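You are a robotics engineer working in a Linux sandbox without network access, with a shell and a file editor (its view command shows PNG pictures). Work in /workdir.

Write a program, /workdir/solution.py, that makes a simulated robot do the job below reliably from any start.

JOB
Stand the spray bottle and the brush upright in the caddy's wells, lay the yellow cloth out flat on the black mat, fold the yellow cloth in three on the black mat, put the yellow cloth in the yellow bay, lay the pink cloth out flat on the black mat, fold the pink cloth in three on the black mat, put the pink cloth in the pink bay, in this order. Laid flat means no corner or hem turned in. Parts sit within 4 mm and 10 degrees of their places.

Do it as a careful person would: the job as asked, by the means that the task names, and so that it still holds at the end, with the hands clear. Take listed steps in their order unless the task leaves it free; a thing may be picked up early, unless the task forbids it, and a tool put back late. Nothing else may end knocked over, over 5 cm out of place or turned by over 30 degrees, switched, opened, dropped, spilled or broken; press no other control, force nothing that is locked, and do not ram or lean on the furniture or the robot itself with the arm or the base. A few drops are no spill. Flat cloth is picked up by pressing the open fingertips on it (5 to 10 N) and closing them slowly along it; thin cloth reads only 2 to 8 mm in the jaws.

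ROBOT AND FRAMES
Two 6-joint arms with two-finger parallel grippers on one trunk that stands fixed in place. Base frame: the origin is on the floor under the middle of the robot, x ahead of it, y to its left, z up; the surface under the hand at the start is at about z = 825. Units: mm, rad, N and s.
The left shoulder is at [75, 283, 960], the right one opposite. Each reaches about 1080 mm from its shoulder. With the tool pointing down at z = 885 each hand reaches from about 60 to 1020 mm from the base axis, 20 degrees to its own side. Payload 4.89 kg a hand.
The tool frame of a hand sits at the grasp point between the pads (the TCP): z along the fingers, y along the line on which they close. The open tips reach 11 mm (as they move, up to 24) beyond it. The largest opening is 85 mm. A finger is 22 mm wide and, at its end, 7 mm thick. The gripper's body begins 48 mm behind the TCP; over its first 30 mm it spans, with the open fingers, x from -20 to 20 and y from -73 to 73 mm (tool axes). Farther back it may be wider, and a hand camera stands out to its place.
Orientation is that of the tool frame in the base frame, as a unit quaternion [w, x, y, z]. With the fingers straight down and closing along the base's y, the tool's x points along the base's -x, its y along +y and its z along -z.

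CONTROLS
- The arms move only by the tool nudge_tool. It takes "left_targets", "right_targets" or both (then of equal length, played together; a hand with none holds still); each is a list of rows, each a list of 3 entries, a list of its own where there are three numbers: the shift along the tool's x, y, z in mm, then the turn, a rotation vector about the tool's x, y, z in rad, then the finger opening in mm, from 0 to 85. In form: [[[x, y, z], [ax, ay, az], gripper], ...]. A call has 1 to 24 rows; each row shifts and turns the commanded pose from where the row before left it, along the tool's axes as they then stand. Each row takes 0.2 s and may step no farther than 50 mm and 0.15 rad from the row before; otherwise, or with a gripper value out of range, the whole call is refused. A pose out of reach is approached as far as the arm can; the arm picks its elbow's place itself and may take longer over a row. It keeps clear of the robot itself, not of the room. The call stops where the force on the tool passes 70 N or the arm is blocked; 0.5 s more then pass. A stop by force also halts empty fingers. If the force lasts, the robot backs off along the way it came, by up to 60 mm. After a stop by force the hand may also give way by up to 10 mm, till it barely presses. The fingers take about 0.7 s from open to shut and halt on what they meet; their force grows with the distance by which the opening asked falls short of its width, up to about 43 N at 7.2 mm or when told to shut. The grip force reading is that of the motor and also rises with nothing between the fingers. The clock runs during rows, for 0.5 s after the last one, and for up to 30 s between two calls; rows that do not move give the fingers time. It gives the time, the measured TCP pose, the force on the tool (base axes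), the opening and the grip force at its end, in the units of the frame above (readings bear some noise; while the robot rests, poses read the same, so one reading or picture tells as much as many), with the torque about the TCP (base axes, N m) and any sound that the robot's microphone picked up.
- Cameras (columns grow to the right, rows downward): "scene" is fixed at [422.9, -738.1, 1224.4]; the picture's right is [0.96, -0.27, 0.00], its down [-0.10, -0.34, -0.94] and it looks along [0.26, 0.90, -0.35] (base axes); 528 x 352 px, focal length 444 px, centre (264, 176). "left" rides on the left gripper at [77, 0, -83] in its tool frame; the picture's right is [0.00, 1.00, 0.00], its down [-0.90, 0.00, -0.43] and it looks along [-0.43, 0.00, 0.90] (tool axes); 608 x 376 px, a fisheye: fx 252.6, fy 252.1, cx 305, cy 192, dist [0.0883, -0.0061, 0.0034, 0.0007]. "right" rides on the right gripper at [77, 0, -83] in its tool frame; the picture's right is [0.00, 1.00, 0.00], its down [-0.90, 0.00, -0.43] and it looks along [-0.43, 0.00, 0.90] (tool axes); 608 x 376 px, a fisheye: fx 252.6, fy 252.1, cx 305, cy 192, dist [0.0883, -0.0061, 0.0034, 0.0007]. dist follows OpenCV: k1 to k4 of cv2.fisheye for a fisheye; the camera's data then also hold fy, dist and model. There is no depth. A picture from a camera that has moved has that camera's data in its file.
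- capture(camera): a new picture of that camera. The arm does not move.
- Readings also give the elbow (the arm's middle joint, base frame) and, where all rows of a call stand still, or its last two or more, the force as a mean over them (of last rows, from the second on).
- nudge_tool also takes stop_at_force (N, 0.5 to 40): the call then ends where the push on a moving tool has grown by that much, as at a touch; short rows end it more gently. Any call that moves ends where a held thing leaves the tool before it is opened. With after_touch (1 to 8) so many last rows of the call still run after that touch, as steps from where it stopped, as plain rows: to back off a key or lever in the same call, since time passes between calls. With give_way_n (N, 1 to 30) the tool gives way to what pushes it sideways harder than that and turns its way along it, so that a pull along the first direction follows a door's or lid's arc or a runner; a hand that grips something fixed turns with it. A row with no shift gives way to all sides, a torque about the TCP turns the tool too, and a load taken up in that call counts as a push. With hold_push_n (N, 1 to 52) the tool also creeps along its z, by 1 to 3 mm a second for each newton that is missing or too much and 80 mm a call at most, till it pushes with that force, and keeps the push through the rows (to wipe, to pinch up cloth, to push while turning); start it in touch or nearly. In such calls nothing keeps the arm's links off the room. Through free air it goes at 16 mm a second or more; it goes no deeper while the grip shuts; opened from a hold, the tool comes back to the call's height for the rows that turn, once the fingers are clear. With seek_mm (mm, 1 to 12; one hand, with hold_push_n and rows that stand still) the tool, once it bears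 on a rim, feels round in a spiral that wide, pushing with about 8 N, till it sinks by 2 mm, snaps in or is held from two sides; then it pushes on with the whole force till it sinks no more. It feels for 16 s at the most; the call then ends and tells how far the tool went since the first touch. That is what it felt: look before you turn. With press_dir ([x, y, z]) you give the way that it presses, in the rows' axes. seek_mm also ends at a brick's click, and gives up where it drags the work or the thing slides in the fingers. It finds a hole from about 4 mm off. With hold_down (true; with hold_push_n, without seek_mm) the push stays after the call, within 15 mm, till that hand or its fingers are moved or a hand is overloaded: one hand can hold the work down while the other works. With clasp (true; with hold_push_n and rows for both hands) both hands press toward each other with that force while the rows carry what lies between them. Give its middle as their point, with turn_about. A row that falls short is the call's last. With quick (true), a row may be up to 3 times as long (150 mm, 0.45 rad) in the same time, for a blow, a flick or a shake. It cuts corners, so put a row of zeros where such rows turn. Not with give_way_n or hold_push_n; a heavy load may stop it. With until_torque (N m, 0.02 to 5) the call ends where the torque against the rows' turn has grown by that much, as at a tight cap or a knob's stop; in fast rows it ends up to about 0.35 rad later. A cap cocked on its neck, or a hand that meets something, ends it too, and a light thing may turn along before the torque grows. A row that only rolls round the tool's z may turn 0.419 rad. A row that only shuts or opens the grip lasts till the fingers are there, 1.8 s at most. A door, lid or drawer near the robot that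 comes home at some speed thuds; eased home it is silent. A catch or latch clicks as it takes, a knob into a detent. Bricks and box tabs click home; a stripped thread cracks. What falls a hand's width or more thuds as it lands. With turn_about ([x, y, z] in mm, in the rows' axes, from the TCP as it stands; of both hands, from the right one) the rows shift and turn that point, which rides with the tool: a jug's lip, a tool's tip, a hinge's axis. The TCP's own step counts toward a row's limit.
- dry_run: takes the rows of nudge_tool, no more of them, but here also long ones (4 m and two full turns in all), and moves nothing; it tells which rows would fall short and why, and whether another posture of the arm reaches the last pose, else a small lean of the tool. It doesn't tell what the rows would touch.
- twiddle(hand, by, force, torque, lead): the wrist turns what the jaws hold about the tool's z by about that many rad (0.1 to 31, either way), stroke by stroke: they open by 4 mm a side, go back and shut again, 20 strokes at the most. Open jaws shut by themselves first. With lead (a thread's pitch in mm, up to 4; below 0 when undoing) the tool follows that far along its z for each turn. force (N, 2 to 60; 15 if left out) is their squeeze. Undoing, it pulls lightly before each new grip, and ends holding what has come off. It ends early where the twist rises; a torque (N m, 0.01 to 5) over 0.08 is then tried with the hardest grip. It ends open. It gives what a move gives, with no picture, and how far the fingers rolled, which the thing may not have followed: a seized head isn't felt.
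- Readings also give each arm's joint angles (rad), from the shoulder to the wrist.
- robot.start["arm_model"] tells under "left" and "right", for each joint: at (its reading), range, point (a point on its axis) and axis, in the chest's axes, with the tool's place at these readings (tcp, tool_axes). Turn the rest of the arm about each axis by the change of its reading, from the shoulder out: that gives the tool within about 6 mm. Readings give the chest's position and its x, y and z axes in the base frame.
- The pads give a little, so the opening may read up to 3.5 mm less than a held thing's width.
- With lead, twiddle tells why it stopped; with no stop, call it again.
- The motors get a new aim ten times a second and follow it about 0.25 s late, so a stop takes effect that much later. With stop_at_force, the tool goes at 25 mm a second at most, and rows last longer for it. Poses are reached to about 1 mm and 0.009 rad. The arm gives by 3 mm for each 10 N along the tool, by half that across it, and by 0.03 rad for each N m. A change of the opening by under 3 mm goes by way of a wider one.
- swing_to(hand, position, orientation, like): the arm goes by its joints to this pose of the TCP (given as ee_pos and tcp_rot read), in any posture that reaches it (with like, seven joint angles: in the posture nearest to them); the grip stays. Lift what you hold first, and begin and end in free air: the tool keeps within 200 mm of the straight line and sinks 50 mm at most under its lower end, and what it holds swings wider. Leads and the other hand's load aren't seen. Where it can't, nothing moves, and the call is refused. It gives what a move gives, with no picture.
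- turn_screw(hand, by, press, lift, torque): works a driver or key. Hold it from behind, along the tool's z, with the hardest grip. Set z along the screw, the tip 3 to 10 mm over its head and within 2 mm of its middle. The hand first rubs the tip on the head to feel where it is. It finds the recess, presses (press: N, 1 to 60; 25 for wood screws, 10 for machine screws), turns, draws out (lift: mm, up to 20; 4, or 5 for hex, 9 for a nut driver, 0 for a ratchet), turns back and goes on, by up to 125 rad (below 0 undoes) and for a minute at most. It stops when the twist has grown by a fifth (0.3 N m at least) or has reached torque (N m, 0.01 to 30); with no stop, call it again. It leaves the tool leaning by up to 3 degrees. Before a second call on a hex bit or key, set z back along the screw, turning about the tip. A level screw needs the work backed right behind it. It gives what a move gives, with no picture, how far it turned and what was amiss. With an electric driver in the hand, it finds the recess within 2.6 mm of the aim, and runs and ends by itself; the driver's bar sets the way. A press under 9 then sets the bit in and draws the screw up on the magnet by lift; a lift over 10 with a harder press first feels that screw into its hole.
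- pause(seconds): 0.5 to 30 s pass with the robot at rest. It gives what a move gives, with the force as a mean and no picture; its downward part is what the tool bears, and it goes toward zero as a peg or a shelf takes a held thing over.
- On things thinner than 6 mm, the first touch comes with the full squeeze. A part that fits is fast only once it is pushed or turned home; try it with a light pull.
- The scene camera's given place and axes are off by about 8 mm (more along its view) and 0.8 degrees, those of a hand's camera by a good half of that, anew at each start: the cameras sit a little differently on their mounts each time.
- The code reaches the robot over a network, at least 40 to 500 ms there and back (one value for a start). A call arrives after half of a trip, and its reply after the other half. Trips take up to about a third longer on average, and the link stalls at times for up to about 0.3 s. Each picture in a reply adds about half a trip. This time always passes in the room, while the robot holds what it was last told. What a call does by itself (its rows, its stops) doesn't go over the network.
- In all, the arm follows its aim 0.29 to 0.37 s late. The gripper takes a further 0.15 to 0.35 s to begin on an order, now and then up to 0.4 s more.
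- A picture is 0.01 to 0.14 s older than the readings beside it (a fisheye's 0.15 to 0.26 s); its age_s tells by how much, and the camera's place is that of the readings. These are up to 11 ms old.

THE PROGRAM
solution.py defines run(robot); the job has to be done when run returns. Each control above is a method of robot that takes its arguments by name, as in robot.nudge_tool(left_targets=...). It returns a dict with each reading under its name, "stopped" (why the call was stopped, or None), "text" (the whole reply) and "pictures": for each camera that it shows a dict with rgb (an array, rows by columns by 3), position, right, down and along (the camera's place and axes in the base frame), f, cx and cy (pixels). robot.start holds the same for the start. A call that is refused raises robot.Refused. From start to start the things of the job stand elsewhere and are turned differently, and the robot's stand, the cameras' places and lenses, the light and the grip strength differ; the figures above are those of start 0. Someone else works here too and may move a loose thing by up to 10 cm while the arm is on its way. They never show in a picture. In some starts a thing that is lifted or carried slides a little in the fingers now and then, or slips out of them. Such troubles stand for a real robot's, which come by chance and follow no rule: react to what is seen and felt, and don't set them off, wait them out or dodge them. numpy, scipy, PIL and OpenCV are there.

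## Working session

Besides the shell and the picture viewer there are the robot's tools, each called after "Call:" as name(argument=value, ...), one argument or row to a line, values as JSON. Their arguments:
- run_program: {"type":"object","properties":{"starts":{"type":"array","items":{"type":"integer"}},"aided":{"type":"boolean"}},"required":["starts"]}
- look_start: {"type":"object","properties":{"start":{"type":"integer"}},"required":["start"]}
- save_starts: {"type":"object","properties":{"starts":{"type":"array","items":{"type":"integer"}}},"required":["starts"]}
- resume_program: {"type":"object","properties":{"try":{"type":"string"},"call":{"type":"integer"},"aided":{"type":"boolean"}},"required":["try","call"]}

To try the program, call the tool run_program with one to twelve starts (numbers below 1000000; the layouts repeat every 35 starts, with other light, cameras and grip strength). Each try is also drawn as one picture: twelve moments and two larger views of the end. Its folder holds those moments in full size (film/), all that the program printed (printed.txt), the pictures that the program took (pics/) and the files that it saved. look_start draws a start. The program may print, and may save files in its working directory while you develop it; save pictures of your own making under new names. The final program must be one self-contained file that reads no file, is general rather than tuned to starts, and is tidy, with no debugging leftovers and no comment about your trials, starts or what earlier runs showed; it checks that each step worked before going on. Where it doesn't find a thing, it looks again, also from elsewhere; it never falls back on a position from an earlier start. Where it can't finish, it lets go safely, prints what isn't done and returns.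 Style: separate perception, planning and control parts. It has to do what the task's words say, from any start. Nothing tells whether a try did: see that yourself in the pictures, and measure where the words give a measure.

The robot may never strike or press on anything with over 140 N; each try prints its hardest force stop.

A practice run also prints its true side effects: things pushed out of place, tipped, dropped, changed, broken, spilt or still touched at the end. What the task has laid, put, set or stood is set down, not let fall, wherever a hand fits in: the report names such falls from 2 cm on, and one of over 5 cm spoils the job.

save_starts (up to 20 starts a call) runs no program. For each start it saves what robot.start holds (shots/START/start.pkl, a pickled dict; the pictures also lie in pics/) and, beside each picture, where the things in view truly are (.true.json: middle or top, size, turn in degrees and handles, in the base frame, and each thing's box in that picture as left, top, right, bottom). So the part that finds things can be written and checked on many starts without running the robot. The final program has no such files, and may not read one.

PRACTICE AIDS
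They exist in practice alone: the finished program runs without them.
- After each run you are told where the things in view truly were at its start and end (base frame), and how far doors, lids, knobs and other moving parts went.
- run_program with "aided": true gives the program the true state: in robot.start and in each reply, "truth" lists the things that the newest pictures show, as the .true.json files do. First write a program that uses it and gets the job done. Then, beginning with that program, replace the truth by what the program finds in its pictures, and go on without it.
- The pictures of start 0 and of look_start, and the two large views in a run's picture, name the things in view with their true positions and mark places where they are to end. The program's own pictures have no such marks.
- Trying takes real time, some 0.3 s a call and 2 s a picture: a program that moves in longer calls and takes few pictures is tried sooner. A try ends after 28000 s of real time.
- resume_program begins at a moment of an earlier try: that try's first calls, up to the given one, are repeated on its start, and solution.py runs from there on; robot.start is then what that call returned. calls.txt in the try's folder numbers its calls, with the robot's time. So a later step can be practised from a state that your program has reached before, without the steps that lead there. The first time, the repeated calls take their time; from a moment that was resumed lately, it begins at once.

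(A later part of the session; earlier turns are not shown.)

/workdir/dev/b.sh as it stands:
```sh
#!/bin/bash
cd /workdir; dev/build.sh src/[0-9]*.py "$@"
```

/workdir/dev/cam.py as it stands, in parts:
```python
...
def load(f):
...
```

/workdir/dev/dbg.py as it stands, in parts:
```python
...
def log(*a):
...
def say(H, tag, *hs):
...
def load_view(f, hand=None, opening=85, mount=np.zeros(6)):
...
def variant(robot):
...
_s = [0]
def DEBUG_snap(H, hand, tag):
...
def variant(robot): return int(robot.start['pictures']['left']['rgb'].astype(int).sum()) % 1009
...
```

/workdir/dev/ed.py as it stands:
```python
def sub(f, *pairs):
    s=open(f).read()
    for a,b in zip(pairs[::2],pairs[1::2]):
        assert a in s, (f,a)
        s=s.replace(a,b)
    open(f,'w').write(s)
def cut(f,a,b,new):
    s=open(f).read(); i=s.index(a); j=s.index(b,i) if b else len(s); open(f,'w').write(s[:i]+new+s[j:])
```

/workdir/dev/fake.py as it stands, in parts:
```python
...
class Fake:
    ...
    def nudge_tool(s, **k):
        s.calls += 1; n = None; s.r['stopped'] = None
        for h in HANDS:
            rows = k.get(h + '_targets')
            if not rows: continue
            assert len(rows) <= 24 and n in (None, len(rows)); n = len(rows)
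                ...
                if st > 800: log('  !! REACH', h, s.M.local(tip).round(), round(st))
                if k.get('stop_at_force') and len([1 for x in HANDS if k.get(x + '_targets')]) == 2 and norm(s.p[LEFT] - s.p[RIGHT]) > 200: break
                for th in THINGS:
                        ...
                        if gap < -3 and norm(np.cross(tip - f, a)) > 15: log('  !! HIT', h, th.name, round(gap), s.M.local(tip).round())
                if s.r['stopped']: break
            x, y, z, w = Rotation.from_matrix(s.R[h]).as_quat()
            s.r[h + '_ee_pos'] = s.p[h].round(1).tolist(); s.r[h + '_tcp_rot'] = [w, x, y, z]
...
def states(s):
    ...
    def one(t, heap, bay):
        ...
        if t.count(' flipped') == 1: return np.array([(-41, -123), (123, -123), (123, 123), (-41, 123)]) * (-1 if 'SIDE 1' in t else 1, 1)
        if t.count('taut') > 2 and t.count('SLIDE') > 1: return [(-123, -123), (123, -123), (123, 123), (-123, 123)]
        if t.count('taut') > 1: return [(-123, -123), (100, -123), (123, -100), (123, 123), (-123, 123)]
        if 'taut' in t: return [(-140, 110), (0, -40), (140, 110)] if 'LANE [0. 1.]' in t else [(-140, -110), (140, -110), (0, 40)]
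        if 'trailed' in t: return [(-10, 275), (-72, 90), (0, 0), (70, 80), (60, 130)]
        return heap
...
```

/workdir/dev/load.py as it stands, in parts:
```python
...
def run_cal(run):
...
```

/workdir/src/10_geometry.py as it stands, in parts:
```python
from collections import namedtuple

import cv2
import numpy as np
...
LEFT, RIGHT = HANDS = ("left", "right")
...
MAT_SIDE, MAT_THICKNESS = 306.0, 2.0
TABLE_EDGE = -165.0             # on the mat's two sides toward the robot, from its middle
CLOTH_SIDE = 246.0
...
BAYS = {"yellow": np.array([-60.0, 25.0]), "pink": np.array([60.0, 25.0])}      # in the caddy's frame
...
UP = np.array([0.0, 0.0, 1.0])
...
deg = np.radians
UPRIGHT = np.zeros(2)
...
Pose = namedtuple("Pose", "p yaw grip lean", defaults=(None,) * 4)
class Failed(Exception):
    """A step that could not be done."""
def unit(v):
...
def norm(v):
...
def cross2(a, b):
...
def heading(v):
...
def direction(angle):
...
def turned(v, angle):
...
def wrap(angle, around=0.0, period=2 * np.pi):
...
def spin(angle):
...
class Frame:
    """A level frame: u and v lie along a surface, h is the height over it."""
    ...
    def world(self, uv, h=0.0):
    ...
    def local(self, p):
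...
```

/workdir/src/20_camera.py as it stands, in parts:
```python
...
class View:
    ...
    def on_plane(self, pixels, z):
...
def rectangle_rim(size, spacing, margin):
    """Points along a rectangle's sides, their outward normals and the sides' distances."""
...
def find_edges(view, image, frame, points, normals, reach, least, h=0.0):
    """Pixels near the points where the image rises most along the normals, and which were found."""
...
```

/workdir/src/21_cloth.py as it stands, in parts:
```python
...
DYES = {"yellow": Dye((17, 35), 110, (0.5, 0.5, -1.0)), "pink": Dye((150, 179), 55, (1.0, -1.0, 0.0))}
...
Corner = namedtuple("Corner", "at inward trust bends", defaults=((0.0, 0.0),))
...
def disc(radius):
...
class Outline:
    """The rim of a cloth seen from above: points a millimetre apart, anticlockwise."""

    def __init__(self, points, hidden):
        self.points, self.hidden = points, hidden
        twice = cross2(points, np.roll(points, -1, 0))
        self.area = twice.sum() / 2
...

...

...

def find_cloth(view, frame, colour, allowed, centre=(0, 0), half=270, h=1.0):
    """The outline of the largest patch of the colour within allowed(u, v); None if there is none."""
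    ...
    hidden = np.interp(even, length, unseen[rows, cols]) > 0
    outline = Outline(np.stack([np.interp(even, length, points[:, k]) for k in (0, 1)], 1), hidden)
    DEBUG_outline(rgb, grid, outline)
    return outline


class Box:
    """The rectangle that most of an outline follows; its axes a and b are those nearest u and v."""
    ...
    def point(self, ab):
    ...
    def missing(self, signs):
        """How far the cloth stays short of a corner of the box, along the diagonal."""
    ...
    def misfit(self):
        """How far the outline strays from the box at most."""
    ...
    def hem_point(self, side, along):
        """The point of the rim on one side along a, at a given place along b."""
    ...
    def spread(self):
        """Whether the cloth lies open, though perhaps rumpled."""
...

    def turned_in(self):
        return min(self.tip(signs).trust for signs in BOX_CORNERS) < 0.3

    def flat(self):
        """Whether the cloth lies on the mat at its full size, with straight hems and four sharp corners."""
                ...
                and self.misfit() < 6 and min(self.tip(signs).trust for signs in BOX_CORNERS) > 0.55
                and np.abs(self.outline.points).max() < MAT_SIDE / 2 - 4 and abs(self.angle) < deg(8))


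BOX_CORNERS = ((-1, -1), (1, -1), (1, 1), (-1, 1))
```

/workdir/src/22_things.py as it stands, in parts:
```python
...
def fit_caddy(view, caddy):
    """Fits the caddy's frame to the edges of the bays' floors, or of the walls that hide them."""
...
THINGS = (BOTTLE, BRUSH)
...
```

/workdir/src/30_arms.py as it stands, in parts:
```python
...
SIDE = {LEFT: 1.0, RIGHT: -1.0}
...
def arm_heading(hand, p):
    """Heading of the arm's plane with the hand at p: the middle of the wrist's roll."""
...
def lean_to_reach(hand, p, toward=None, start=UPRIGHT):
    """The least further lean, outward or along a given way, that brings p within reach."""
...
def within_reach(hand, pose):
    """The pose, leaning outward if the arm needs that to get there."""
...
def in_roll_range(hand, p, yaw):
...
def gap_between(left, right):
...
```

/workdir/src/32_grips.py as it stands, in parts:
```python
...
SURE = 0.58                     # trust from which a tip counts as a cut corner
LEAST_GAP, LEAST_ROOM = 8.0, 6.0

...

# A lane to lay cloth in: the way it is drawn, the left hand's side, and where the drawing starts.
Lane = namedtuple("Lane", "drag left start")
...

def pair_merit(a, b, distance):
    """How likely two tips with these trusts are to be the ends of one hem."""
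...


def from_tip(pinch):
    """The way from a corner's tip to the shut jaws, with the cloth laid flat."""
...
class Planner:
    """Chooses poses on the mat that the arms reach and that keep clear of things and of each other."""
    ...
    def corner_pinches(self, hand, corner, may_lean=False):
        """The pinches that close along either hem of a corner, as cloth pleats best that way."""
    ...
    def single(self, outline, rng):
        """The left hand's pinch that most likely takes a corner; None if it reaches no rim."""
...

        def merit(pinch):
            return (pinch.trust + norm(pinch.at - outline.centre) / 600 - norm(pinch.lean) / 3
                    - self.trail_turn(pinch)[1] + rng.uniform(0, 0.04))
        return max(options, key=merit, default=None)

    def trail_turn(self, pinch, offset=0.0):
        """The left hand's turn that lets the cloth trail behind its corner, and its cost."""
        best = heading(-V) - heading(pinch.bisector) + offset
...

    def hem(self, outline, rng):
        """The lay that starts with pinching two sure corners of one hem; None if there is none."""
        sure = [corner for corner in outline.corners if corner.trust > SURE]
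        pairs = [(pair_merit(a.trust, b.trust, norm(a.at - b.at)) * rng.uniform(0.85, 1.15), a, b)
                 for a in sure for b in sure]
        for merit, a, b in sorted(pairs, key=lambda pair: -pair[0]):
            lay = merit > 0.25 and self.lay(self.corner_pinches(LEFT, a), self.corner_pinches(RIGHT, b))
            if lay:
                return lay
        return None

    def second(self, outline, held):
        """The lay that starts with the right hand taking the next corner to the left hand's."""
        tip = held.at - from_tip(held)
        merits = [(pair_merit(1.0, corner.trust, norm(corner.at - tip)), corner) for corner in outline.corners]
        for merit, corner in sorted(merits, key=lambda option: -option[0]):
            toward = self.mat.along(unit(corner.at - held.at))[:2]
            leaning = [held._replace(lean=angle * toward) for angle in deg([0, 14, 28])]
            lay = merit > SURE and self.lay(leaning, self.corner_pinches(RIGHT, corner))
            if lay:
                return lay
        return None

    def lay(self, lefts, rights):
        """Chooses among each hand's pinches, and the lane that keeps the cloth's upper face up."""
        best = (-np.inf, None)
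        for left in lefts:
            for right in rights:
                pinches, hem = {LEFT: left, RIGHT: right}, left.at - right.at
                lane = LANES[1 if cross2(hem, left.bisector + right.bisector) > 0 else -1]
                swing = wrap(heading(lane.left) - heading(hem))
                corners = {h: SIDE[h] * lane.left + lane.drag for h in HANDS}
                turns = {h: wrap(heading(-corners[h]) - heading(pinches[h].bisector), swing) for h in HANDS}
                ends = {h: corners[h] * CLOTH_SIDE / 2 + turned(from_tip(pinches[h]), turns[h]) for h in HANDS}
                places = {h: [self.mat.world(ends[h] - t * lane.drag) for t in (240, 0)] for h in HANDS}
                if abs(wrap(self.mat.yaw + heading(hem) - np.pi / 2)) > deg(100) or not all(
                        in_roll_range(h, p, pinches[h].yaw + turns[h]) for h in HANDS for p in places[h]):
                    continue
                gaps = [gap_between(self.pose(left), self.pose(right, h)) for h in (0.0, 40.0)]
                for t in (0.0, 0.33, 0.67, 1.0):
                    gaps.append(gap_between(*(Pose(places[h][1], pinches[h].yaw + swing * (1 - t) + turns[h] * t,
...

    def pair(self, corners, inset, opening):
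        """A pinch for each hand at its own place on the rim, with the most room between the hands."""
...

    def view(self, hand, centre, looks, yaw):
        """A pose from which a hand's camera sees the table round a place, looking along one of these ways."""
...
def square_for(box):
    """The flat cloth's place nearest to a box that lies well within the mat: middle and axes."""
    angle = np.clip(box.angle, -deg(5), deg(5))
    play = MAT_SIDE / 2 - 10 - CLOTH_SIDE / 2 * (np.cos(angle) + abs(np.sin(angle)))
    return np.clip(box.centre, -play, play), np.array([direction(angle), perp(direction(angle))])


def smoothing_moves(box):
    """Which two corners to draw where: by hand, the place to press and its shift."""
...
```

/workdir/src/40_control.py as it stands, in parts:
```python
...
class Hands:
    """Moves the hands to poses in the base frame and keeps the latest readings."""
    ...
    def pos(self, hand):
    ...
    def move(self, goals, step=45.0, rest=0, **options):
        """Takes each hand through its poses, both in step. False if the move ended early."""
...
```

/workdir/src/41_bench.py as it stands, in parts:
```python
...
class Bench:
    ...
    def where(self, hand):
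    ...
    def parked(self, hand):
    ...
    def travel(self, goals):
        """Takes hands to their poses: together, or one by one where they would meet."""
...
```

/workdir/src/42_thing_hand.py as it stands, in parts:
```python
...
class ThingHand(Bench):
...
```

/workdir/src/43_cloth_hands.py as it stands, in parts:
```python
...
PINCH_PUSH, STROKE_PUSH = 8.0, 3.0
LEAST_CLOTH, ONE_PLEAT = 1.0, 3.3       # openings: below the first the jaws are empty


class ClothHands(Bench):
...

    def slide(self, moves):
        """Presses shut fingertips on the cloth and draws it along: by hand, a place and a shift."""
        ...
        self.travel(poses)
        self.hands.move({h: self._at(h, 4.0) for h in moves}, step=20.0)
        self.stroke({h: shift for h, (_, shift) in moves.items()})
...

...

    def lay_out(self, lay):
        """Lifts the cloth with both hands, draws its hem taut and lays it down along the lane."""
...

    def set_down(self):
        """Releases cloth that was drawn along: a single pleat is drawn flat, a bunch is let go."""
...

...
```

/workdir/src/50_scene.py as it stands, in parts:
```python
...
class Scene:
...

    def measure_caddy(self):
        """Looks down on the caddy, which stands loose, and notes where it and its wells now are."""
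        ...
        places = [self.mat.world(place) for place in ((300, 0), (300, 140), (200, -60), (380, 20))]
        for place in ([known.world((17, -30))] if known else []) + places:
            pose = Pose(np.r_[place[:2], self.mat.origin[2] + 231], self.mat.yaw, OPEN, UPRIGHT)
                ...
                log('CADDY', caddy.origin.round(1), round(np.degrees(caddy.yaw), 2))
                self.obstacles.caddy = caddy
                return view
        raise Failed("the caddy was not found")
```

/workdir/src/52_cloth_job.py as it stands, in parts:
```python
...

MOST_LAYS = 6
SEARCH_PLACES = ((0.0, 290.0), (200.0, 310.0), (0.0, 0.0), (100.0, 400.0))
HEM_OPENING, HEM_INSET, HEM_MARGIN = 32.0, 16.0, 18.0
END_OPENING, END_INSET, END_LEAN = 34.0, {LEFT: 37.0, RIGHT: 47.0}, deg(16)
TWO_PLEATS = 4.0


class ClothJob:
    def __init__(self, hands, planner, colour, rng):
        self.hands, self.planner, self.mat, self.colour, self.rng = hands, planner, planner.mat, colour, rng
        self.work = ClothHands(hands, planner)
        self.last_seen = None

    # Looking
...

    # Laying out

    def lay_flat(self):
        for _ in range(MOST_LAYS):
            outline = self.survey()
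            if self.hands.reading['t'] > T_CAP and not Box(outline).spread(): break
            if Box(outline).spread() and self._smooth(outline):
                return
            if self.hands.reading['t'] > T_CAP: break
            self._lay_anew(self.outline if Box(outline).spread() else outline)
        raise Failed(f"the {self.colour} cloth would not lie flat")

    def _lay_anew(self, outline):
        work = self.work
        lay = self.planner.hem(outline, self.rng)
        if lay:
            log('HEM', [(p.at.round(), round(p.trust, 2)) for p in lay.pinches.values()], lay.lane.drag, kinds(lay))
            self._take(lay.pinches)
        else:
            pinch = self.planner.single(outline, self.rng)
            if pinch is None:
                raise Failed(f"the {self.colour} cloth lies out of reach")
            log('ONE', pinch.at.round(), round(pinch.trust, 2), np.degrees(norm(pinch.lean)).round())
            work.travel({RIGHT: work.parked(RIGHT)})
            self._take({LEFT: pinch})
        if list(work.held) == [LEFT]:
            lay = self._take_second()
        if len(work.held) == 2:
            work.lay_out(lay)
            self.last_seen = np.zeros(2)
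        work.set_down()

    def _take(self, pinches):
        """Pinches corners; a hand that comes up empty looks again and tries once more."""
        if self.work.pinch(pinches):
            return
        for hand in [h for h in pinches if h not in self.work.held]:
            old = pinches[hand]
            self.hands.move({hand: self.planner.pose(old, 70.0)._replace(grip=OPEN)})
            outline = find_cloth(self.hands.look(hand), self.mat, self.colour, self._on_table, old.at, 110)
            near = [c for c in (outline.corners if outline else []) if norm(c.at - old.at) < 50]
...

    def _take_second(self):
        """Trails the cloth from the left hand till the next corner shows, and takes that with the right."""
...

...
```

```bash
cd /workdir && cp -r src old/src3 && python3 - <<'E'
import sys; sys.path.insert(0,'dev')
from ed import *
# ---------------- perception
sub('src/21_cloth.py',
'''    """The rim of a cloth seen from above: points a millimetre apart, anticlockwise."""

    def __init__(self, points, hidden):
        self.points, self.hidden = points, hidden
''','''    """The rim of a cloth seen from above: points a millimetre apart, anticlockwise; and dark creases within it."""

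    def __init__(self, points, hidden, creases):
        self.points, self.hidden, self.creases = points, hidden, creases
''',
'''    outline = Outline(np.stack([np.interp(even, length, points[:, k]) for k in (0, 1)], 1), hidden)
''','''    points = np.stack([np.interp(even, length, points[:, k]) for k in (0, 1)], 1)
    outline = Outline(points, hidden, grid[::2, ::2][find_creases(rgb, rim)[::2, ::2]])
''',
'''def find_cloth(''','''def find_creases(rgb, rim):
    """The pixels within a contour that lie in narrow shadows."""
    inside = cv2.fillPoly(np.zeros(rgb.shape[:2], np.uint8), [rim], 1)
    red = cv2.GaussianBlur(rgb[..., 0].astype(np.float32), (0, 0), 2) * inside
    depth = cv2.morphologyEx(red, cv2.MORPH_BLACKHAT, disc(14))
    return (depth > 0.07 * np.median(red[inside > 0])) & (cv2.erode(inside, disc(6)) > 0)


def find_cloth(''',
'''    def turned_in(self):
        return min(self.tip(signs).trust for signs in BOX_CORNERS) < 0.3
''','''    def blunt_corners(self):
        return [signs for signs in BOX_CORNERS if self.tip(signs).trust < 0.3]

    def creased_at(self, signs):
        """Whether shadows on the cloth show a fold on top of it at a corner."""
        return (norm(self.outline.creases - self.corner(signs)) < 2 * self.missing(signs) + 25).sum() > 10
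''',
"MAT_SIDE / 2 - 4 and abs(self.angle) < deg(8))","""MAT_SIDE / 2 - 3 and abs(self.angle) < deg(8))

    def folded_to(self, width):
        return abs(self.size[0] - width) < 0.06 * width + 4 and abs(self.size[1] - CLOTH_SIDE) < 16 and self.misfit() < 11""",
'''BOX_CORNERS = ((-1, -1), (1, -1), (1, 1), (-1, 1))
''','''BOX_CORNERS = ((-1, -1), (1, -1), (1, 1), (-1, 1))

# A folded cloth in its bay: its middle, its size and its turn, in the bay's frame.
Strip = namedtuple("Strip", "centre size angle")


def find_strip(view, bay):
    """The folded cloth on a floor of its own colour, found by the shadow along its edges; None if none shows."""
    points, normals = rectangle_rim((72.0, 240.0), 4.0, 8.0)
    shadow = -100 * np.log(cv2.GaussianBlur(view.rgb[..., 0].astype(np.float32), (0, 0), 0.6) + 10)
    pixels, good = find_edges(view, shadow, bay, points, normals, 16.0, 5.0, 4.0)
    at, normals = bay.local(view.on_plane(pixels[good], bay.origin[2] + 4.0))[:, :2], normals[good]

    def misses(x):
        return (((at - x[:2]) @ spin(x[4] / 100)[:2, :2]) * normals).sum(1) - np.abs(normals) @ x[2:4] / 2
    x = least_squares(misses, [0.0, 0.0, 80.0, CLOTH_SIDE, 0.0], loss="cauchy", f_scale=2.0).x if good.sum() > 60 else None
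    DEBUG_strip(view, pixels[good], x, good.mean(), x is not None and (np.abs(misses(x)) < 3).sum() / len(good))
    if x is None or (np.abs(misses(x)) < 3).sum() < 0.45 * len(good):
        return None
    return Strip(x[:2], x[2:4], x[4] / 100)
''')
# ---------------- planning
cut('src/32_grips.py','# A lane to lay','def pair_merit','''# A lane to lay cloth in: the way it is drawn, the left hand's side, the hands' way (pairs of distance along
# the lane and height), where the held corners end (middle between them, and half their distance), and its merit.
Lane = namedtuple("Lane", "drag left way middle half merit")
OVER_EDGE = ((TABLE_EDGE - 40, 265.0), (TABLE_EDGE - 40, 130.0), (TABLE_EDGE + 15, 70.0))
FROM_ABOVE = np.array([(0.0, 270.0), (30.0, 225.0), (100.0, 175.0), (175.0, 115.0)])
HALF = CLOTH_SIDE / 2
AWAY_LANES = (Lane(V, -U, OVER_EDGE, HALF * V, HALF, 30.0), Lane(U, V, OVER_EDGE, HALF * U, HALF, 30.0))
BACK_LANES = (Lane(-V, -U, FROM_ABOVE - (205, 0), -HALF * V, HALF, 10.0),
              Lane(-U, V, FROM_ABOVE - (145, 0), -HALF * U, HALF, 0.0))
DIAGONAL_LANE = Lane(-U, V, 0.85 * FROM_ABOVE - (135, 0), np.array([-100.0, 30.0]), np.sqrt(2) * HALF, 0.0)

# How to lay cloth held at two corners: the lane and, for each hand, its pinch, its turn on the way and where it ends.
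Lay = namedtuple("Lay", "lane pinches turns ends merit")


''')
cut('src/32_grips.py','''        def merit(pinch):
            return (pinch.trust''','    def trail_turn','''        def merit(pinch):
            facing = direction(pinch.yaw - self.mat.yaw) @ turned(pinch.bisector, deg(45))
            return (pinch.trust + norm(pinch.at - outline.centre) / 600 - norm(pinch.lean) / 3 + 0.04 * facing
                    - self.trail_turn(pinch)[1] + rng.uniform(0, 0.03))
        return max(options, key=merit, default=None)

''')
cut('src/32_grips.py','    def hem(self','    def pair(self','''    def hem(self, outline, rng):
        """The best lay that starts with pinching two sure corners of one hem; None if there is none."""
        sure, options = [corner for corner in outline.corners if corner.trust > SURE], []
        for a, b in permutations(sure, 2):
            merit = pair_merit(a.trust, b.trust, norm(a.at - b.at))
            lay = merit > 0.25 and self.lay(self.corner_pinches(LEFT, a), self.corner_pinches(RIGHT, b))
            if lay:
                options.append((merit + lay.merit / 120 + rng.uniform(0, 0.15), lay))
        return max(options, key=lambda option: option[0], default=(0, None))[1]

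    def second(self, outline, held, may_be_opposite):
        """The lay for the right hand taking the next corner to the left hand's, or else the opposite one."""
        for opposite in (False, True)[:1 + may_be_opposite]:
            near, far = (NEXT_CORNER, 340.0) if opposite else (135.0, NEXT_CORNER + 25 * (not may_be_opposite))
            for corner in sorted(outline.corners, key=lambda corner: -corner.trust):
                if corner.trust > SURE - 0.15 * opposite and near <= norm(corner.at - held.at) < far:
                    toward = self.mat.along(unit(corner.at - held.at))[:2]
                    leaning = [held._replace(lean=angle * toward) for angle in deg([0, 14, 28])]
                    lay = self.lay(leaning, self.corner_pinches(RIGHT, corner), opposite)
                    if lay:
                        return lay
        return None

    def lay(self, lefts, rights, diagonal=False):
        """Chooses among each hand's pinches and among the lanes that keep the cloth's upper face up."""
        options = []
        for left, right in product(lefts, rights):
            hem = left.at - right.at
            if abs(wrap(self.mat.yaw + heading(hem) - np.pi / 2)) < deg(100):
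                lanes = AWAY_LANES if cross2(hem, left.bisector + right.bisector) > 0 else BACK_LANES
                options += [self._lay_in(lane, {LEFT: left, RIGHT: right}) for lane in ([DIAGONAL_LANE] if diagonal else lanes)]
        return max(filter(None, options), key=lambda lay: lay.merit, default=None)

    def _lay_in(self, lane, pinches):
        """The lay with these pinches in a lane; None if the wrists or the room between the hands don't allow it."""
        left, right = pinches[LEFT], pinches[RIGHT]
        swing = wrap(heading(lane.left) - heading(left.at - right.at))
        inward = {h: -SIDE[h] * lane.left - lane.drag * (lane is not DIAGONAL_LANE) for h in HANDS}
        turns = {h: wrap(heading(inward[h]) - heading(pinches[h].bisector), swing) for h in HANDS}
        ends = {h: lane.middle + SIDE[h] * lane.half * lane.left + turned(from_tip(pinches[h]), turns[h]) for h in HANDS}
        places = {h: [self.mat.world(ends[h] - t * lane.drag) for t in (290, 0)] for h in HANDS}
        if not all(in_roll_range(h, p, pinches[h].yaw + turns[h]) for h in HANDS for p in places[h]):
            return None
        gaps = [gap_between(self.pose(left), self.pose(right, h)) for h in (0.0, 40.0)]
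        for t in (0.0, 0.5, 1.0):
            gaps.append(gap_between(*(Pose(places[h][1], pinches[h].yaw + swing * (1 - t) + turns[h] * t, 0.0, UPRIGHT)
                                      for h in HANDS)))
        rolled = sum(abs(pinches[h].yaw - arm_heading(h, places[h][1])) for h in HANDS)
        across_hem = sum(abs(turned(pinches[h].inward, turns[h]) @ lane.drag) for h in HANDS)
        merit = lane.merit + min(*gaps, 20.0) + 15 * across_hem - rolled - 4 * abs(swing) - 30 * norm(left.lean)
        return Lay(lane, pinches, turns, ends, merit) if min(gaps) > LEAST_GAP else None

''')
sub('src/32_grips.py',"LEAST_GAP, LEAST_ROOM = 8.0, 6.0","NEXT_CORNER = 215.0             # from the jaws, a hem's other end is nearer than this, the opposite corner farther\nLEAST_GAP, LEAST_ROOM = 8.0, 6.0",
"play = MAT_SIDE / 2 - 10 - CLOTH_SIDE / 2","play = MAT_SIDE / 2 - 14 - HALF")
cut('src/32_grips.py','def smoothing_moves',None,'''def corner_moves(box):
    """For each corner of a box, the place to press and the shift that brings it to its place on the mat."""
    centre, axes = square_for(box)
    moves = {}
    for signs in BOX_CORNERS:
        tip, goal = box.tip(signs), centre + np.array(signs) * HALF @ axes
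        sharp = tip.trust > 0.3
        moves[signs] = (tip.at + (16 if sharp else 38) * box.inward(signs), goal - (tip.at if sharp else box.corner(signs)))
    return moves


def by_hand(moves, pair):
    right, left = sorted(pair, key=lambda signs: 1.1 * signs[1] - signs[0])
    return {LEFT: moves[left], RIGHT: moves[right]}


def smoothing_moves(box):
    """Which two corners to draw where: by hand, the place to press and its shift."""
    moves = corner_moves(box)
    pull = {signs: -shift @ box.inward(signs) for signs, (_, shift) in moves.items()}
    if norm(square_for(box)[0] - box.centre) > 16:
        return by_hand(moves, sorted(BOX_CORNERS, key=pull.get)[2:])
    diagonals = BOX_CORNERS[::2], BOX_CORNERS[1::2]
    return by_hand(moves, max(diagonals, key=lambda pair: sum(norm(moves[s][1]) + pull[s] for s in pair)))


def unrolling_moves(box, signs, on_top):
    """The moves that roll a turned corner out: one on top is stroked outward, one beneath drawn inward."""
    moves, opposite = corner_moves(box), (-signs[0], -signs[1])
    depth, inward = box.missing(signs), box.inward(signs)
    start, length = (0.7 * depth + 6, -2 * depth - 12) if on_top else (8.0, 1.6 * depth + 12)
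    moves[signs] = (box.corner(signs) + (depth + start) * inward, length * inward)
    moves[opposite] = (moves[opposite][0], np.zeros(2))
    return by_hand(moves, (signs, opposite))
''')
sub('src/10_geometry.py',"from collections import namedtuple\n","from collections import namedtuple\nfrom itertools import permutations, product\n")
# ---------------- control
cut('src/43_cloth_hands.py','    def lay_out(self','    def set_down','''    def _hoist(self, lay):
        """Lifts the cloth with both hands and swings it to the start of its lane."""
        lane, start = lay.lane, {h: self.where(h)[:2] for h in HANDS}
        middle, hem = (start[LEFT] + start[RIGHT]) / 2, start[LEFT] - start[RIGHT]
        swing = wrap(heading(lane.left) - heading(hem))
        along, top = lane.way[0]
        goals = {h: [] for h in HANDS}
        for t, rise in ((0.1, 0.33), (0.3, 0.67), (0.6, 0.95), (1.0, 1.0)):
            centre = middle * (1 - t) + (along * lane.drag + (lane.middle @ lane.left) * lane.left) * t
            half = direction(heading(hem) + swing * t) * norm(hem) / 2
            for h in HANDS:
                aim = self.hands.aim[h]
                pose = Pose(self.mat.world(centre + SIDE[h] * half, top * rise), aim.yaw + lay.turns[h] * t, 0.0,
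                            turned(aim.lean, swing * t))
                goals[h].append(within_reach(h, pose))
        self.hands.move(goals)
        return self.holding()

    def lay_out(self, lay):
        """Lifts the cloth, draws it taut between the hands and lays it down along the lane."""
        lane, hands = lay.lane, self.hands
        middle = (lay.ends[LEFT] + lay.ends[RIGHT]) / 2

        def stage(span, along, height, across=lane.left):
            at = along * lane.drag + (middle @ lane.left) * lane.left
            poses = {h: hands.aim[h]._replace(p=self.mat.world(at + SIDE[h] * span / 2 * across, height)) for h in HANDS}
            upright = {h: within_reach(h, pose._replace(lean=UPRIGHT)) for h, pose in poses.items()}
            return upright if gap_between(upright[LEFT], upright[RIGHT]) > 0 else poses

        if self._hoist(lay):
            hands.move({h: Pose(pose.p) for h, pose in stage(CLOTH_SIDE + 10, *lane.way[0]).items()}, step=3.0, stop_at_force=1.2)
        span = norm(hands.pos(LEFT) - hands.pos(RIGHT)) - 7
        say(hands, ' taut %.0f' % span, LEFT, RIGHT)
        end, across = middle @ lane.drag, unit(lay.ends[LEFT] - lay.ends[RIGHT])
        stages = [stage(span, *point) for point in lane.way[1:]]
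        stages += [stage(span, end - 45, 45.0, across), stage(span, end, 16.0, across)]
        for _ in HANDS:
            if hands.move({h: [poses[h] for poses in stages] for h in HANDS}, step=28.0):
                break
            stages = [poses for poses in stages if poses[LEFT].p[2] < hands.aim[LEFT].p[2]] or stages[-1:]
        say(hands, ' laid', LEFT, RIGHT)
        return self.holding()

''')
open('src/43_cloth_hands.py','a').write('''
    def carry_strip(self, bay, places, turn):
        """Takes folded cloth that hangs from its edge to a bay; places are the hands' own there."""
        goals = {}
        for hand, place in places.items():
            aim, over = self.hands.aim[hand], bay.world(place + 35 * U, STRIP_HEIGHT)
            lean = lean_to_reach(hand, over - 40 * UP, bay.along(U)[:2], STRIP_LEAN * bay.along(U)[:2])
            goals[hand] = [Pose(self.mat.world(self.where(hand)[:2] + 15 * U, 60.0)),
                           Pose(self.mat.world((90.0, self.mat.local(over)[1]), STRIP_HEIGHT), aim.yaw + turn),
                           Pose(over, lean=lean)]
        self.hands.move(goals, step=25.0)
        say(self.hands, ' over', LEFT, RIGHT)
        for h in HANDS: DEBUG_snap(self.hands, h, 'carry')
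        return self.holding()

    def bed_strip(self, bay, places):
        """Lays the hanging cloth down in the bay, lets its edge fall outward and draws the fingers off."""
        hands, goals = self.hands, {}
        for hand, place in places.items():
            aim = hands.aim[hand]
            low = 3.0 + (STRIP_RELEASE / 2 + 7) * np.sin(norm(aim.lean))
            goals[hand] = [Pose(bay.world(place + ahead * U, low + height),
                                lean=lean_to_reach(hand, bay.world(place + ahead * U, low + height), bay.along(U)[:2],
                                                   STRIP_LEAN * bay.along(U)[:2]))
                           for ahead, height in ((35, 52), (20, 24), (9, 7), (0, 0))]
        hands.move(goals, step=10.0, stop_at_force=10.0)
        say(hands, ' bedded', LEFT, RIGHT)
        hands.move({h: Pose(grip=STRIP_RELEASE) for h in places})
        for h in HANDS: DEBUG_snap(self.hands, h, 'open')
        hands.move({h: Pose(hands.aim[h].p + 30 * unit(UP - 0.6 * np.r_[hands.aim[h].lean, 0])) for h in places}, step=8.0)
        self._lift_off(list(places))
''')
sub('src/43_cloth_hands.py',"jaws are empty\n","jaws are empty\nSTRIP_HEIGHT, STRIP_LEAN, STRIP_RELEASE = 105.0, deg(20), 22.0\n",
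'''    def slide(self, moves):''','''    def slide(self, moves, floor=0.0):''',
"self.hands.move({h: self._at(h, 4.0) for h in moves}, step=20.0)","self.hands.move({h: self._at(h, floor + 4.0) for h in moves}, step=20.0)")
# ---------------- job
sub('src/52_cloth_job.py','''MOST_LAYS = 6''','''MOST_LAYS, MOST_ROUNDS = 14, 4''',
'''END_OPENING, END_INSET, END_LEAN = 34.0, {LEFT: 37.0, RIGHT: 47.0}, deg(16)
TWO_PLEATS = 4.0
''','''FIRST_FLAP, STRIP_WIDTH = 78.0, 84.0
STRIP_MARGIN, THREE_LAYERS = 28.0, 3.0
''',
'''    def __init__(self, hands, planner, colour, rng):
        self.hands, self.planner, self.mat, self.colour, self.rng = hands, planner, planner.mat, colour, rng
        self.work = ClothHands(hands, planner)
        self.last_seen = None
''','''    def __init__(self, scene, colour):
        self.scene, self.hands, self.mat, self.colour = scene, scene.hands, scene.mat, colour
        self.planner = Planner(scene.mat, scene.obstacles)
        self.work = ClothHands(scene.hands, self.planner)
        self.rng, self.last_seen = np.random.default_rng(VAR), None
''')
cut('src/52_cloth_job.py','    # Laying out','    def _take(self','''    # Laying out

    def lay_flat(self):
        """Lays the cloth out, again and again, till it is seen to lie flat; gives its box."""
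        vain = 0
        for _ in range(MOST_LAYS):
            box = Box(self.survey())
            if box.spread():
                box, vain = self._smooth(box), 0
            if box.flat() or DEBUG_enough(self, box):
                return box
            vain += 1
            self._lay_anew(box.outline, vain % 3 > 0)
        raise Failed(f"the {self.colour} cloth would not lie flat")

    def _lay_anew(self, outline, by_hem):
        """Takes the cloth by both ends of a hem, at once or one by one, and lays it out."""
        work = self.work
        lay = by_hem and self.planner.hem(outline, self.rng)
        if lay:
            log('HEM', [(p.at.round(), round(p.trust, 2)) for p in lay.pinches.values()], lay.lane.drag, kinds(lay))
            self._take(lay.pinches)
        else:
            pinch = self.planner.single(outline, self.rng)
            if pinch is None:
                raise Failed(f"the {self.colour} cloth lies out of reach")
            log('ONE', pinch.at.round(), round(pinch.trust, 2), np.degrees(norm(pinch.lean)).round())
            work.travel({RIGHT: work.parked(RIGHT)})
            self._take({LEFT: pinch})
        for offset in deg([0, 50, -50]):
            if list(work.held) != [LEFT]:
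                break
            work.travel({RIGHT: work.parked(RIGHT)})
            self.last_seen = np.array([0.0, 130.0])
            if not work.trail_out(self.planner.trail_turn(work.grip(LEFT), offset)[0]) or work.held[LEFT].trust < 0.45:
                break
            lay = self._take_second((0.0, 0.0), (V,), True)
            if lay and lay.lane is DIAGONAL_LANE:
                work.lay_out(lay)
                work.let_go([h for h in work.held if h == RIGHT])
                lay = LEFT in work.held and self._take_second((60.0, 0.0), (U, V), False)
        if len(work.held) == 2:
            work.lay_out(lay)
            self.last_seen = np.zeros(2)
        work.set_down()

''')
cut('src/52_cloth_job.py','    def _take_second',None,'''    def _take_second(self, place, looks, may_be_opposite):
        """Takes another corner with the right hand while the left holds one; gives the lay for the two."""
        outline = self._look(place, looks)
        lay = outline and self.planner.second(outline, self.work.grip(LEFT), may_be_opposite)
        if lay:
            log('DIAG' if lay.lane is DIAGONAL_LANE else 'SECOND', lay.pinches[RIGHT].at.round(), round(lay.pinches[RIGHT].trust, 2), 'd', round(norm(lay.pinches[RIGHT].at - lay.pinches[LEFT].at)), lay.lane.drag, kinds(lay), np.degrees(norm(lay.pinches[LEFT].lean)).round())
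            self.hands.move({LEFT: Pose(lean=lay.pinches[LEFT].lean)})
            self._take({RIGHT: lay.pinches[RIGHT]})
        return lay if RIGHT in self.work.held else None

    def _smooth(self, box):
        """Rolls out the turned corners of a spread cloth and draws it square on the mat; gives its last box."""
        unrolled = []
        for attempt in range(7):
            DEBUG_box(self, box)
            blunt = box.blunt_corners()
            if box.flat() or not box.spread() or len(blunt) > 2 or attempt == 6 or any(unrolled.count(s) > 1 for s in blunt):
                break
            if blunt and (attempt or box.outline.area > 0.93 * CLOTH_SIDE ** 2):
                signs = min(blunt, key=unrolled.count)
                log('UNROLL', signs, box.creased_at(signs))
                moves = unrolling_moves(box, signs, box.creased_at(signs))
                unrolled.append(signs)
            else:
                moves = smoothing_moves(box)
                log('SLIDE', [(h[0], at.round(), d.round()) for h, (at, d) in moves.items()])
            self.work.slide(moves)
            self.last_seen = np.zeros(2)
            box = Box(self.survey())
        return box

    # Folding

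    def fold_in_three(self, box):
        """Folds both sides of the flat cloth over its middle; gives the strip's box, None if a fold went wrong."""
        for side, floor, width in ((-1, 2.0, CLOTH_SIDE - FIRST_FLAP), (1, 4.0, STRIP_WIDTH)):
            across = -side * box.axes[0]
            rims = {h: Corner(box.hem_point(side, SIDE[h] * (box.size[1] / 2 - HEM_MARGIN)), across, 1.0) for h in HANDS}
            pinches = self.planner.pair(rims, HEM_INSET, HEM_OPENING)
            if not self.work.pinch(pinches):
                self.work.pinch({h: p._replace(at=p.at + 6 * across) for h, p in pinches.items() if h not in self.work.held})
            if len(self.work.held) < 2:
                self.work.undo_pinch(list(self.work.held))
                return None
            self.work.turn_over(box.point((side * (width - box.size[0] / 2), 0)), across, floor)
            self.last_seen = box.centre
            box = Box(self.survey())
            log('FOLDED', box.centre.round(), box.size.round(), round(np.degrees(box.angle), 1), round(box.misfit(), 1), box.folded_to(width))
            if not box.folded_to(width) and not DEBUG_lenient(self):
                return None
        return box

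    # Putting away

    def _bay(self):
        caddy = self.scene.obstacles.caddy
        return Frame(caddy.world(BAYS[self.colour]), caddy.yaw)

    def _scoop(self, box):
        """Takes the strip's near edge with all its layers: the outer fingers start on the mat beside it."""
        a, b = box.axes
        pinches = {}
        for hand in HANDS:
            rim = Corner(box.hem_point(-1, SIDE[hand] * (box.size[1] / 2 - STRIP_MARGIN)), a, 1.0)
            options = self.planner.pinches(hand, rim, SCOOP_OPENING / 2 - 2, SCOOP_OPENING)
            pinch = min(options, key=lambda p: direction(p.yaw - self.mat.yaw) @ b)
            pinches[hand] = pinch._replace(lean=SCOOP_LEAN * self.mat.along(a)[:2])
        log('STRIP', SCOOP_OPENING, SCOOP_LEAN)
        self.work.pinch(pinches, floor=5.0)
        for h in HANDS: DEBUG_snap(self.hands, h, 'scoop')
        return min(self.hands.width(h) for h in HANDS) > THREE_LAYERS

    def _strip_in_bay(self):
        """Looks down on the bay; gives the strip that lies there, if any."""
        self.scene.measure_caddy(BAYS[self.colour] + 77 * U)
        strip = find_strip(self.scene.caddy_view, self._bay())
        log('INBAY', strip and (strip.centre.round(1), strip.size.round(), round(np.degrees(strip.angle), 1)))
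        return strip

    def put_away(self, box):
        """Carries the strip to its bay. True if it is seen to lie there."""
        work = self.work
        self.scene.measure_caddy()
        for _ in range(3):
            if self._scoop(box):
                break
            work.undo_pinch(list(work.held), 4.0, 2.0)
            box = Box(self.survey())
            log('AGAIN', box.centre.round(), box.size.round(), round(box.misfit(), 1))
            if not box.folded_to(STRIP_WIDTH) and not DEBUG_lenient(self):
                return False
        else:
            return False
        bay = self._bay()
        places = {h: (work.where(h)[:2] - box.centre) @ box.axes.T - SIDE[h] * V for h in HANDS}
        work.carry_strip(bay, places, bay.yaw - self.mat.yaw - box.angle)
        work.bed_strip(bay, places)
        strip = self._strip_in_bay()
        if strip and norm(strip.centre) > 2.5:
            log('NUDGE')
            at = self.mat.local(bay.world(strip.centre))[:2]
            work.slide({RIGHT: (at, self.mat.local(bay.origin)[:2] - at)}, 8.0)
            strip = self._strip_in_bay()
        return True

    def do(self):
        for _ in range(MOST_ROUNDS):
            box = self.lay_flat(); say(self.hands, 'FLAT %s' % box.flat())
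            box = self.fold_in_three(box)
            if box and self.put_away(box):
                return
        raise Failed(f"the {self.colour} cloth could not be folded and put in its bay")
''')
sub('src/50_scene.py','def measure_caddy(self):','def measure_caddy(self, over=(17.0, -30.0)):','known.world((17, -30))','known.world(over)',
'''                self.obstacles.caddy = caddy
''','''                self.obstacles.caddy, self.caddy_view = caddy, view
''')
open('dev/dbg.py','a').write('''
def DEBUG_strip(view, pixels, x, a, b):
    log('   stripfit', x, round(a, 2), b)
    _s[0] += 1; im = view.rgb[..., ::-1].copy(); cv2.imwrite('bay%02d.png' % _s[0], im)
def DEBUG_box(J, box):
    log('BOX', box.centre.round(), box.size.round(), round(np.degrees(box.angle), 1), [round(box.missing(s)) for s in BOX_CORNERS], [int(100 * box.tip(s).trust) for s in BOX_CORNERS], round(box.misfit(), 1), 'cr', len(box.outline.creases), 'A %.3f' % (box.outline.area / CLOTH_SIDE ** 2))
def kinds(lay): return ''.join('Q' if abs(turned(lay.pinches[h].inward, lay.turns[h]) @ lay.lane.left) > 0.7 else 'P' for h in HANDS)
def DEBUG_drop(*a): return False
''')
open('dev/e12.py','w').write('''
def DEBUG_enough(J, box):
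    t = J.hands.reading['t'] - J.t0
    if t > 300 and not box.spread(): raise Failed('time')
    return t > 220 and box.spread()
def DEBUG_lenient(J): return True
def run(robot):
    global VAR, SCOOP_OPENING, SCOOP_LEAN
    VAR = variant(robot)
    H = Hands(robot)
    try:
        S = Scene(H); J = ThingsJob(S)
        for thing in THINGS:
            J.stand_in_well(thing); say(H, 'DONE ' + thing.name)
        for k, colour in enumerate(DYES):
            if H.reading['t'] > 470: break
            SCOOP_OPENING, SCOOP_LEAN = (24.0, 30.0, 36.0)[(VAR + k) % 3], (0.04, 0.12)[VAR // 3 % 2]
            log('CLOTH', colour); J = ClothJob(S, colour); J.t0 = H.reading['t']; J.do(); say(H, 'DONE ' + colour)
    except Failed as e: log('FAILED', e)
    say(H, 'end')
''')
sub('dev/fake.py',"if t.count('taut') > 2 and t.count('SLIDE') > 1:","if t.count('taut') > 2 and t.count('UNROLL') > 2:",
"if 'taut' in t: return [(-140, 110), (0, -40), (140, 110)] if 'LANE [0. 1.]' in t else [(-140, -110), (140, -110), (0, 40)]",
"if 'taut' in t: return [(-100, 190), (-100, -130), (74, 30)]",
"if 'trailed' in t: return [(-10, 275), (-72, 90), (0, 0), (70, 80), (60, 130)]","if 'trailed' in t: return [(-10, 275), (-60, 130), (-60, 60), (0, 0), (60, 60), (60, 130)]")
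E
dev/b.sh dev/{dbg,e12}.py && python3 dev/fake.py 7 1 && grep -v 'caddyfit\|spot\|^view' /tmp/f7/log.txt | sed -n '/CLOTH/,$p' | cut -c1-130 | head -70
```

```text
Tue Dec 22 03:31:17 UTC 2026
['7', '1'] calls 219 t 472 [array([ -59.8, -144. ,    0. ]), array([  59.6, -144.1,    0. ])] ["!! SHORT None ('left', array([ 748.,   58., 1056.]), -90, array([ 731.5,   41.5, 1056.2]), -90) ('right', array([ 567., -123., 1056.]), 0, array([ 583.7, -106.1, 1056.5]), 0)", "!! SHORT None ('left', array([ 305.,  -12., 1092.]), -45, array([ 321.2,  -28.1, 1092. ]), -45) ('right', array([ 486., -193., 1092.]), 135, array([ 464.8, -171.9, 1091.9]), 135)", "!! SHORT None ('left', array([ 305.,  -12., 1092.]), -45, array([ 319.6,  -26.5, 1091.7]), -45) ('right', array([ 486., -193., 1092.]), -45, array([ 472.2, -179.3, 1092. ]), -45)", "!! SHORT None ('left', array([806., -16., 838.]), -135, array([820.4 , -30.41, 861.95]), -135) ('right', array([ 674., -149.,  838.]), 45, array([ 674.1 , -149.41,  838.15]), 45)"]
CLOTH yellow
ONE [-72. 272.] 0.92 0.0
 shut t 99.5 l w2.5 wall 27
 pinched t 100.2 l w2.5 wall 27
 trailed t 108.5 l w2.5 wall 27
DIAG [-5. 30.] 1.0 d 215 [-1. -0.] QQ 0.0
 shut t 119.0 r w2.5 wall 29
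 pinched t 119.7 r w2.5 wall 29
  !! SHORT None ('left', array([ 748.,   58., 1056.]), -90, array([ 731.5,   41.5, 1056.2]), -90) ('right', array([ 567., -123., 1
 taut 202 t 124.1 l w2.5 r w2.5 wall 29
 laid t 127.19999999999999 l w2.5 r w2.5 wall 30
SECOND [44. 26.] 0.9 d 192 [0. 1.] PP 0.0
 shut t 141.4 r w2.5 wall 32
 pinched t 142.1 r w2.5 wall 32
  !! SHORT None ('left', array([ 305.,  -12., 1092.]), -45, array([ 321.2,  -28.1, 1092. ]), -45) ('right', array([ 486., -193., 1
 taut 196 t 147.9 l w2.5 r w2.5 wall 32
 laid t 151.8 l w2.5 r w2.5 wall 32
BOX [0. 0.] [246. 246.] -0.0 [1, 16, 2, 1] [96, 0, 94, 98] 11.4 cr 0 A 0.992
UNROLL (1, -1) False
BOX [0. 0.] [246. 246.] -0.0 [1, 16, 2, 2] [96, 1, 94, 98] 11.5 cr 0 A 0.991
UNROLL (1, -1) False
BOX [0. 0.] [246. 246.] -0.0 [1, 16, 2, 1] [96, 1, 94, 96] 11.6 cr 0 A 0.992
HEM [(array([-105.,   98.]), np.float64(0.97)), (array([105.,  98.]), np.float64(0.94))] [0. 1.] PP
 shut t 190.10000000000008 l w2.5 r w2.5 wall 40
 pinched t 191.00000000000009 l w2.5 r w2.5 wall 40
  !! SHORT None ('left', array([ 305.,  -12., 1092.]), -45, array([ 319.6,  -26.5, 1091.7]), -45) ('right', array([ 486., -193., 1
 taut 209 t 195.80000000000007 l w2.5 r w2.5 wall 40
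 laid t 199.70000000000007 l w2.5 r w2.5 wall 40
BOX [0. 0.] [246. 246.] 0.0 [1, 16, 1, 1] [89, 0, 97, 93] 11.3 cr 0 A 0.990
UNROLL (1, -1) False
BOX [0. 0.] [246. 246.] 0.0 [1, 1, 2, 1] [90, 95, 95, 93] 1.1 cr 0 A 0.994
FLAT True t 218.3000000000001 wall 45
 shut t 226.0000000000001 l w2.5 r w2.5 wall 45
 pinched t 226.90000000000012 l w2.5 r w2.5 wall 45
 flipped t 229.80000000000013 l w2.5 r w2.5 wall 45
FOLDED [41.  0.] [164. 246.] 0.1 1.0 True
 shut t 243.60000000000014 l w2.5 r w2.5 wall 48
 pinched t 244.30000000000013 l w2.5 r w2.5 wall 48
 flipped t 247.60000000000014 l w2.5 r w2.5 wall 49
FOLDED [0. 0.] [ 82. 246.] -0.1 0.8 True
CADDY [ 773.9 -152.   829. ] -45.03
STRIP 30.0 0.04
 shut t 264.90000000000015 l w5.0 r w5.0 wall 52
 pinched t 265.8000000000001 l w5.0 r w5.0 wall 52
 over t 269.10000000000014 l w5.0 r w5.0 wall 53
  !! SHORT None ('left', array([806., -16., 838.]), -135, array([820.4 , -30.41, 861.95]), -135) ('right', array([ 674., -149.,  8
 bedded t 272.40000000000015 l w5.0 r w5.0 wall 54
CADDY [ 773.8 -151.8  829. ] -45.04
   stripfit [  0.38   0.12  81.04 242.26   0.01] 1.0 1.0
INBAY (array([0.4, 0.1]), array([ 81., 242.]), np.float64(0.0))
DONE yellow t 278.8000000000001 wall 57
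CLOTH pink
ONE [147. 278.] 0.95 0.0
 shut t 291.20000000000005 l w2.5 wall 61
 pinched t 291.90000000000003 l w2.5 wall 61
 trailed t 300.40000000000003 l w2.5 wall 61
DIAG [-5. 30.] 1.0 d 215 [-1. -0.] QQ 0.0
 shut t 310.90000000000003 r w2.5 wall 63
 pinched t 311.6 r w2.5 wall 63
  !! SHORT None ('left', array([ 748.,   58., 1056.]), -90, array([ 731.5,   41.5, 1056.2]), -90) ('right', array([ 567., -123., 1
 taut 202 t 316.00000000000006 l w2.5 r w2.5 wall 63
 laid t 319.1000000000001 l w2.5 r w2.5 wall 63
SECOND [44. 25.] 0.91 d 192 [0. 1.] PP 0.0
 shut t 333.3 r w2.5 wall 66
 pinched t 334.0 r w2.5 wall 66
  !! SHORT None ('left', array([ 305.,  -12., 1092.]), -45, array([ 321.1,  -28. , 1092. ]), -45) ('right', array([ 486., -193., 1
 taut 197 t 339.79999999999995 l w2.5 r w2.5 wall 66
 laid t 343.69999999999993 l w2.5 r w2.5 wall 66
BOX [0. 0.] [246. 246.] -0.0 [1, 16, 2, 1] [95, 1, 95, 98] 11.7 cr 0 A 0.992
UNROLL (1, -1) False
```

```bash
cd /workdir && sed -i 's/NEXT_CORNER + 25 \* (not/NEXT_CORNER + 30 * (not/' src/32_grips.py && sed -i "s/if k.get('stop_at_force') and len/if k.get('stop_at_force') == 1.2 and len/; s/norm(s.p\[LEFT\] - s.p\[RIGHT\]) > 200: break/h == RIGHT and norm(s.p[LEFT] - s.p[RIGHT]) > 200: break/" dev/fake.py && python3 - <<'E'
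import sys; sys.path.insert(0,'dev')
from ed import *
sub('dev/fake.py',"        s.calls += 1; n = None; s.r['stopped'] = None\n","        s.calls += 1; n = None; s.r['stopped'] = None\n        if k.get('stop_at_force') == 1.2:\n            m = int(max(1, (215 - norm(s.p[LEFT] - s.p[RIGHT])) / 6)); k = {x: v[:m] for x, v in k.items() if 'targets' in x}; s.r['stopped'] = 'as much as was asked'\n",
"                if s.r['stopped']: break\n","                if s.r['stopped'] and k.get('stop_at_force'): break\n")
E
dev/b.sh dev/{dbg,e12}.py; ls shots | tr '\n' ' '; (python3 dev/fake.py 28 2 | cut -c1-700 & python3 dev/fake.py 11 3 | cut -c1-700; wait); cat > /tmp/t.py <<'E'
exec(open('/workdir/dev/load.py').read()); os.chdir('/tmp')
M,me=run_cal('015_start147')
f=sorted(glob.glob('/workdir/runs/015_start147/pics/*right.png'))[-1]
v=load_view(f,mount=me[RIGHT]); C=fit_caddy(v,Frame(M.world((302,27.6),2),M.yaw)); print(M.local(C.origin))
print(find_strip(v,Frame(C.world(BAYS['yellow']),C.yaw)),find_strip(v,Frame(C.world(BAYS['pink']),C.yaw)))
E
python3 /tmp/t.py; tail -2 /tmp/log.txt
```

```text
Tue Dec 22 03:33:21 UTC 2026
0 1 10 11 12 13 14 15 16 17 18 19 2 20 21 22 23 24 25 26 27 28 29 3 30 31 32 33 34 4 5 6 7 8 9 ['28', '2'] calls 223 t 474 [array([ -60.2, -143.9,    0. ]), array([  59.8, -144.1,    0. ])] []
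['11', '3'] calls 218 t 467 [array([ -60.4, -143.5,    0. ]), array([  59.5, -144. ,    0. ])] []
[302.18  27.37   2.  ]
Strip(centre=array([5.44, 0.1 ]), size=array([ 72.01, 248.16]), angle=np.float64(0.05853691650124993)) Strip(centre=array([-0.71,  2.45]), size=array([ 89.8 , 265.82]), angle=np.float64(0.0005585823468621383))
   stripfit [  5.44   0.1   72.01 248.16   5.85] 0.98 0.7708333333333334
   stripfit [ -0.71   2.45  89.8  265.82   0.06] 0.64 0.6180555555555556
```

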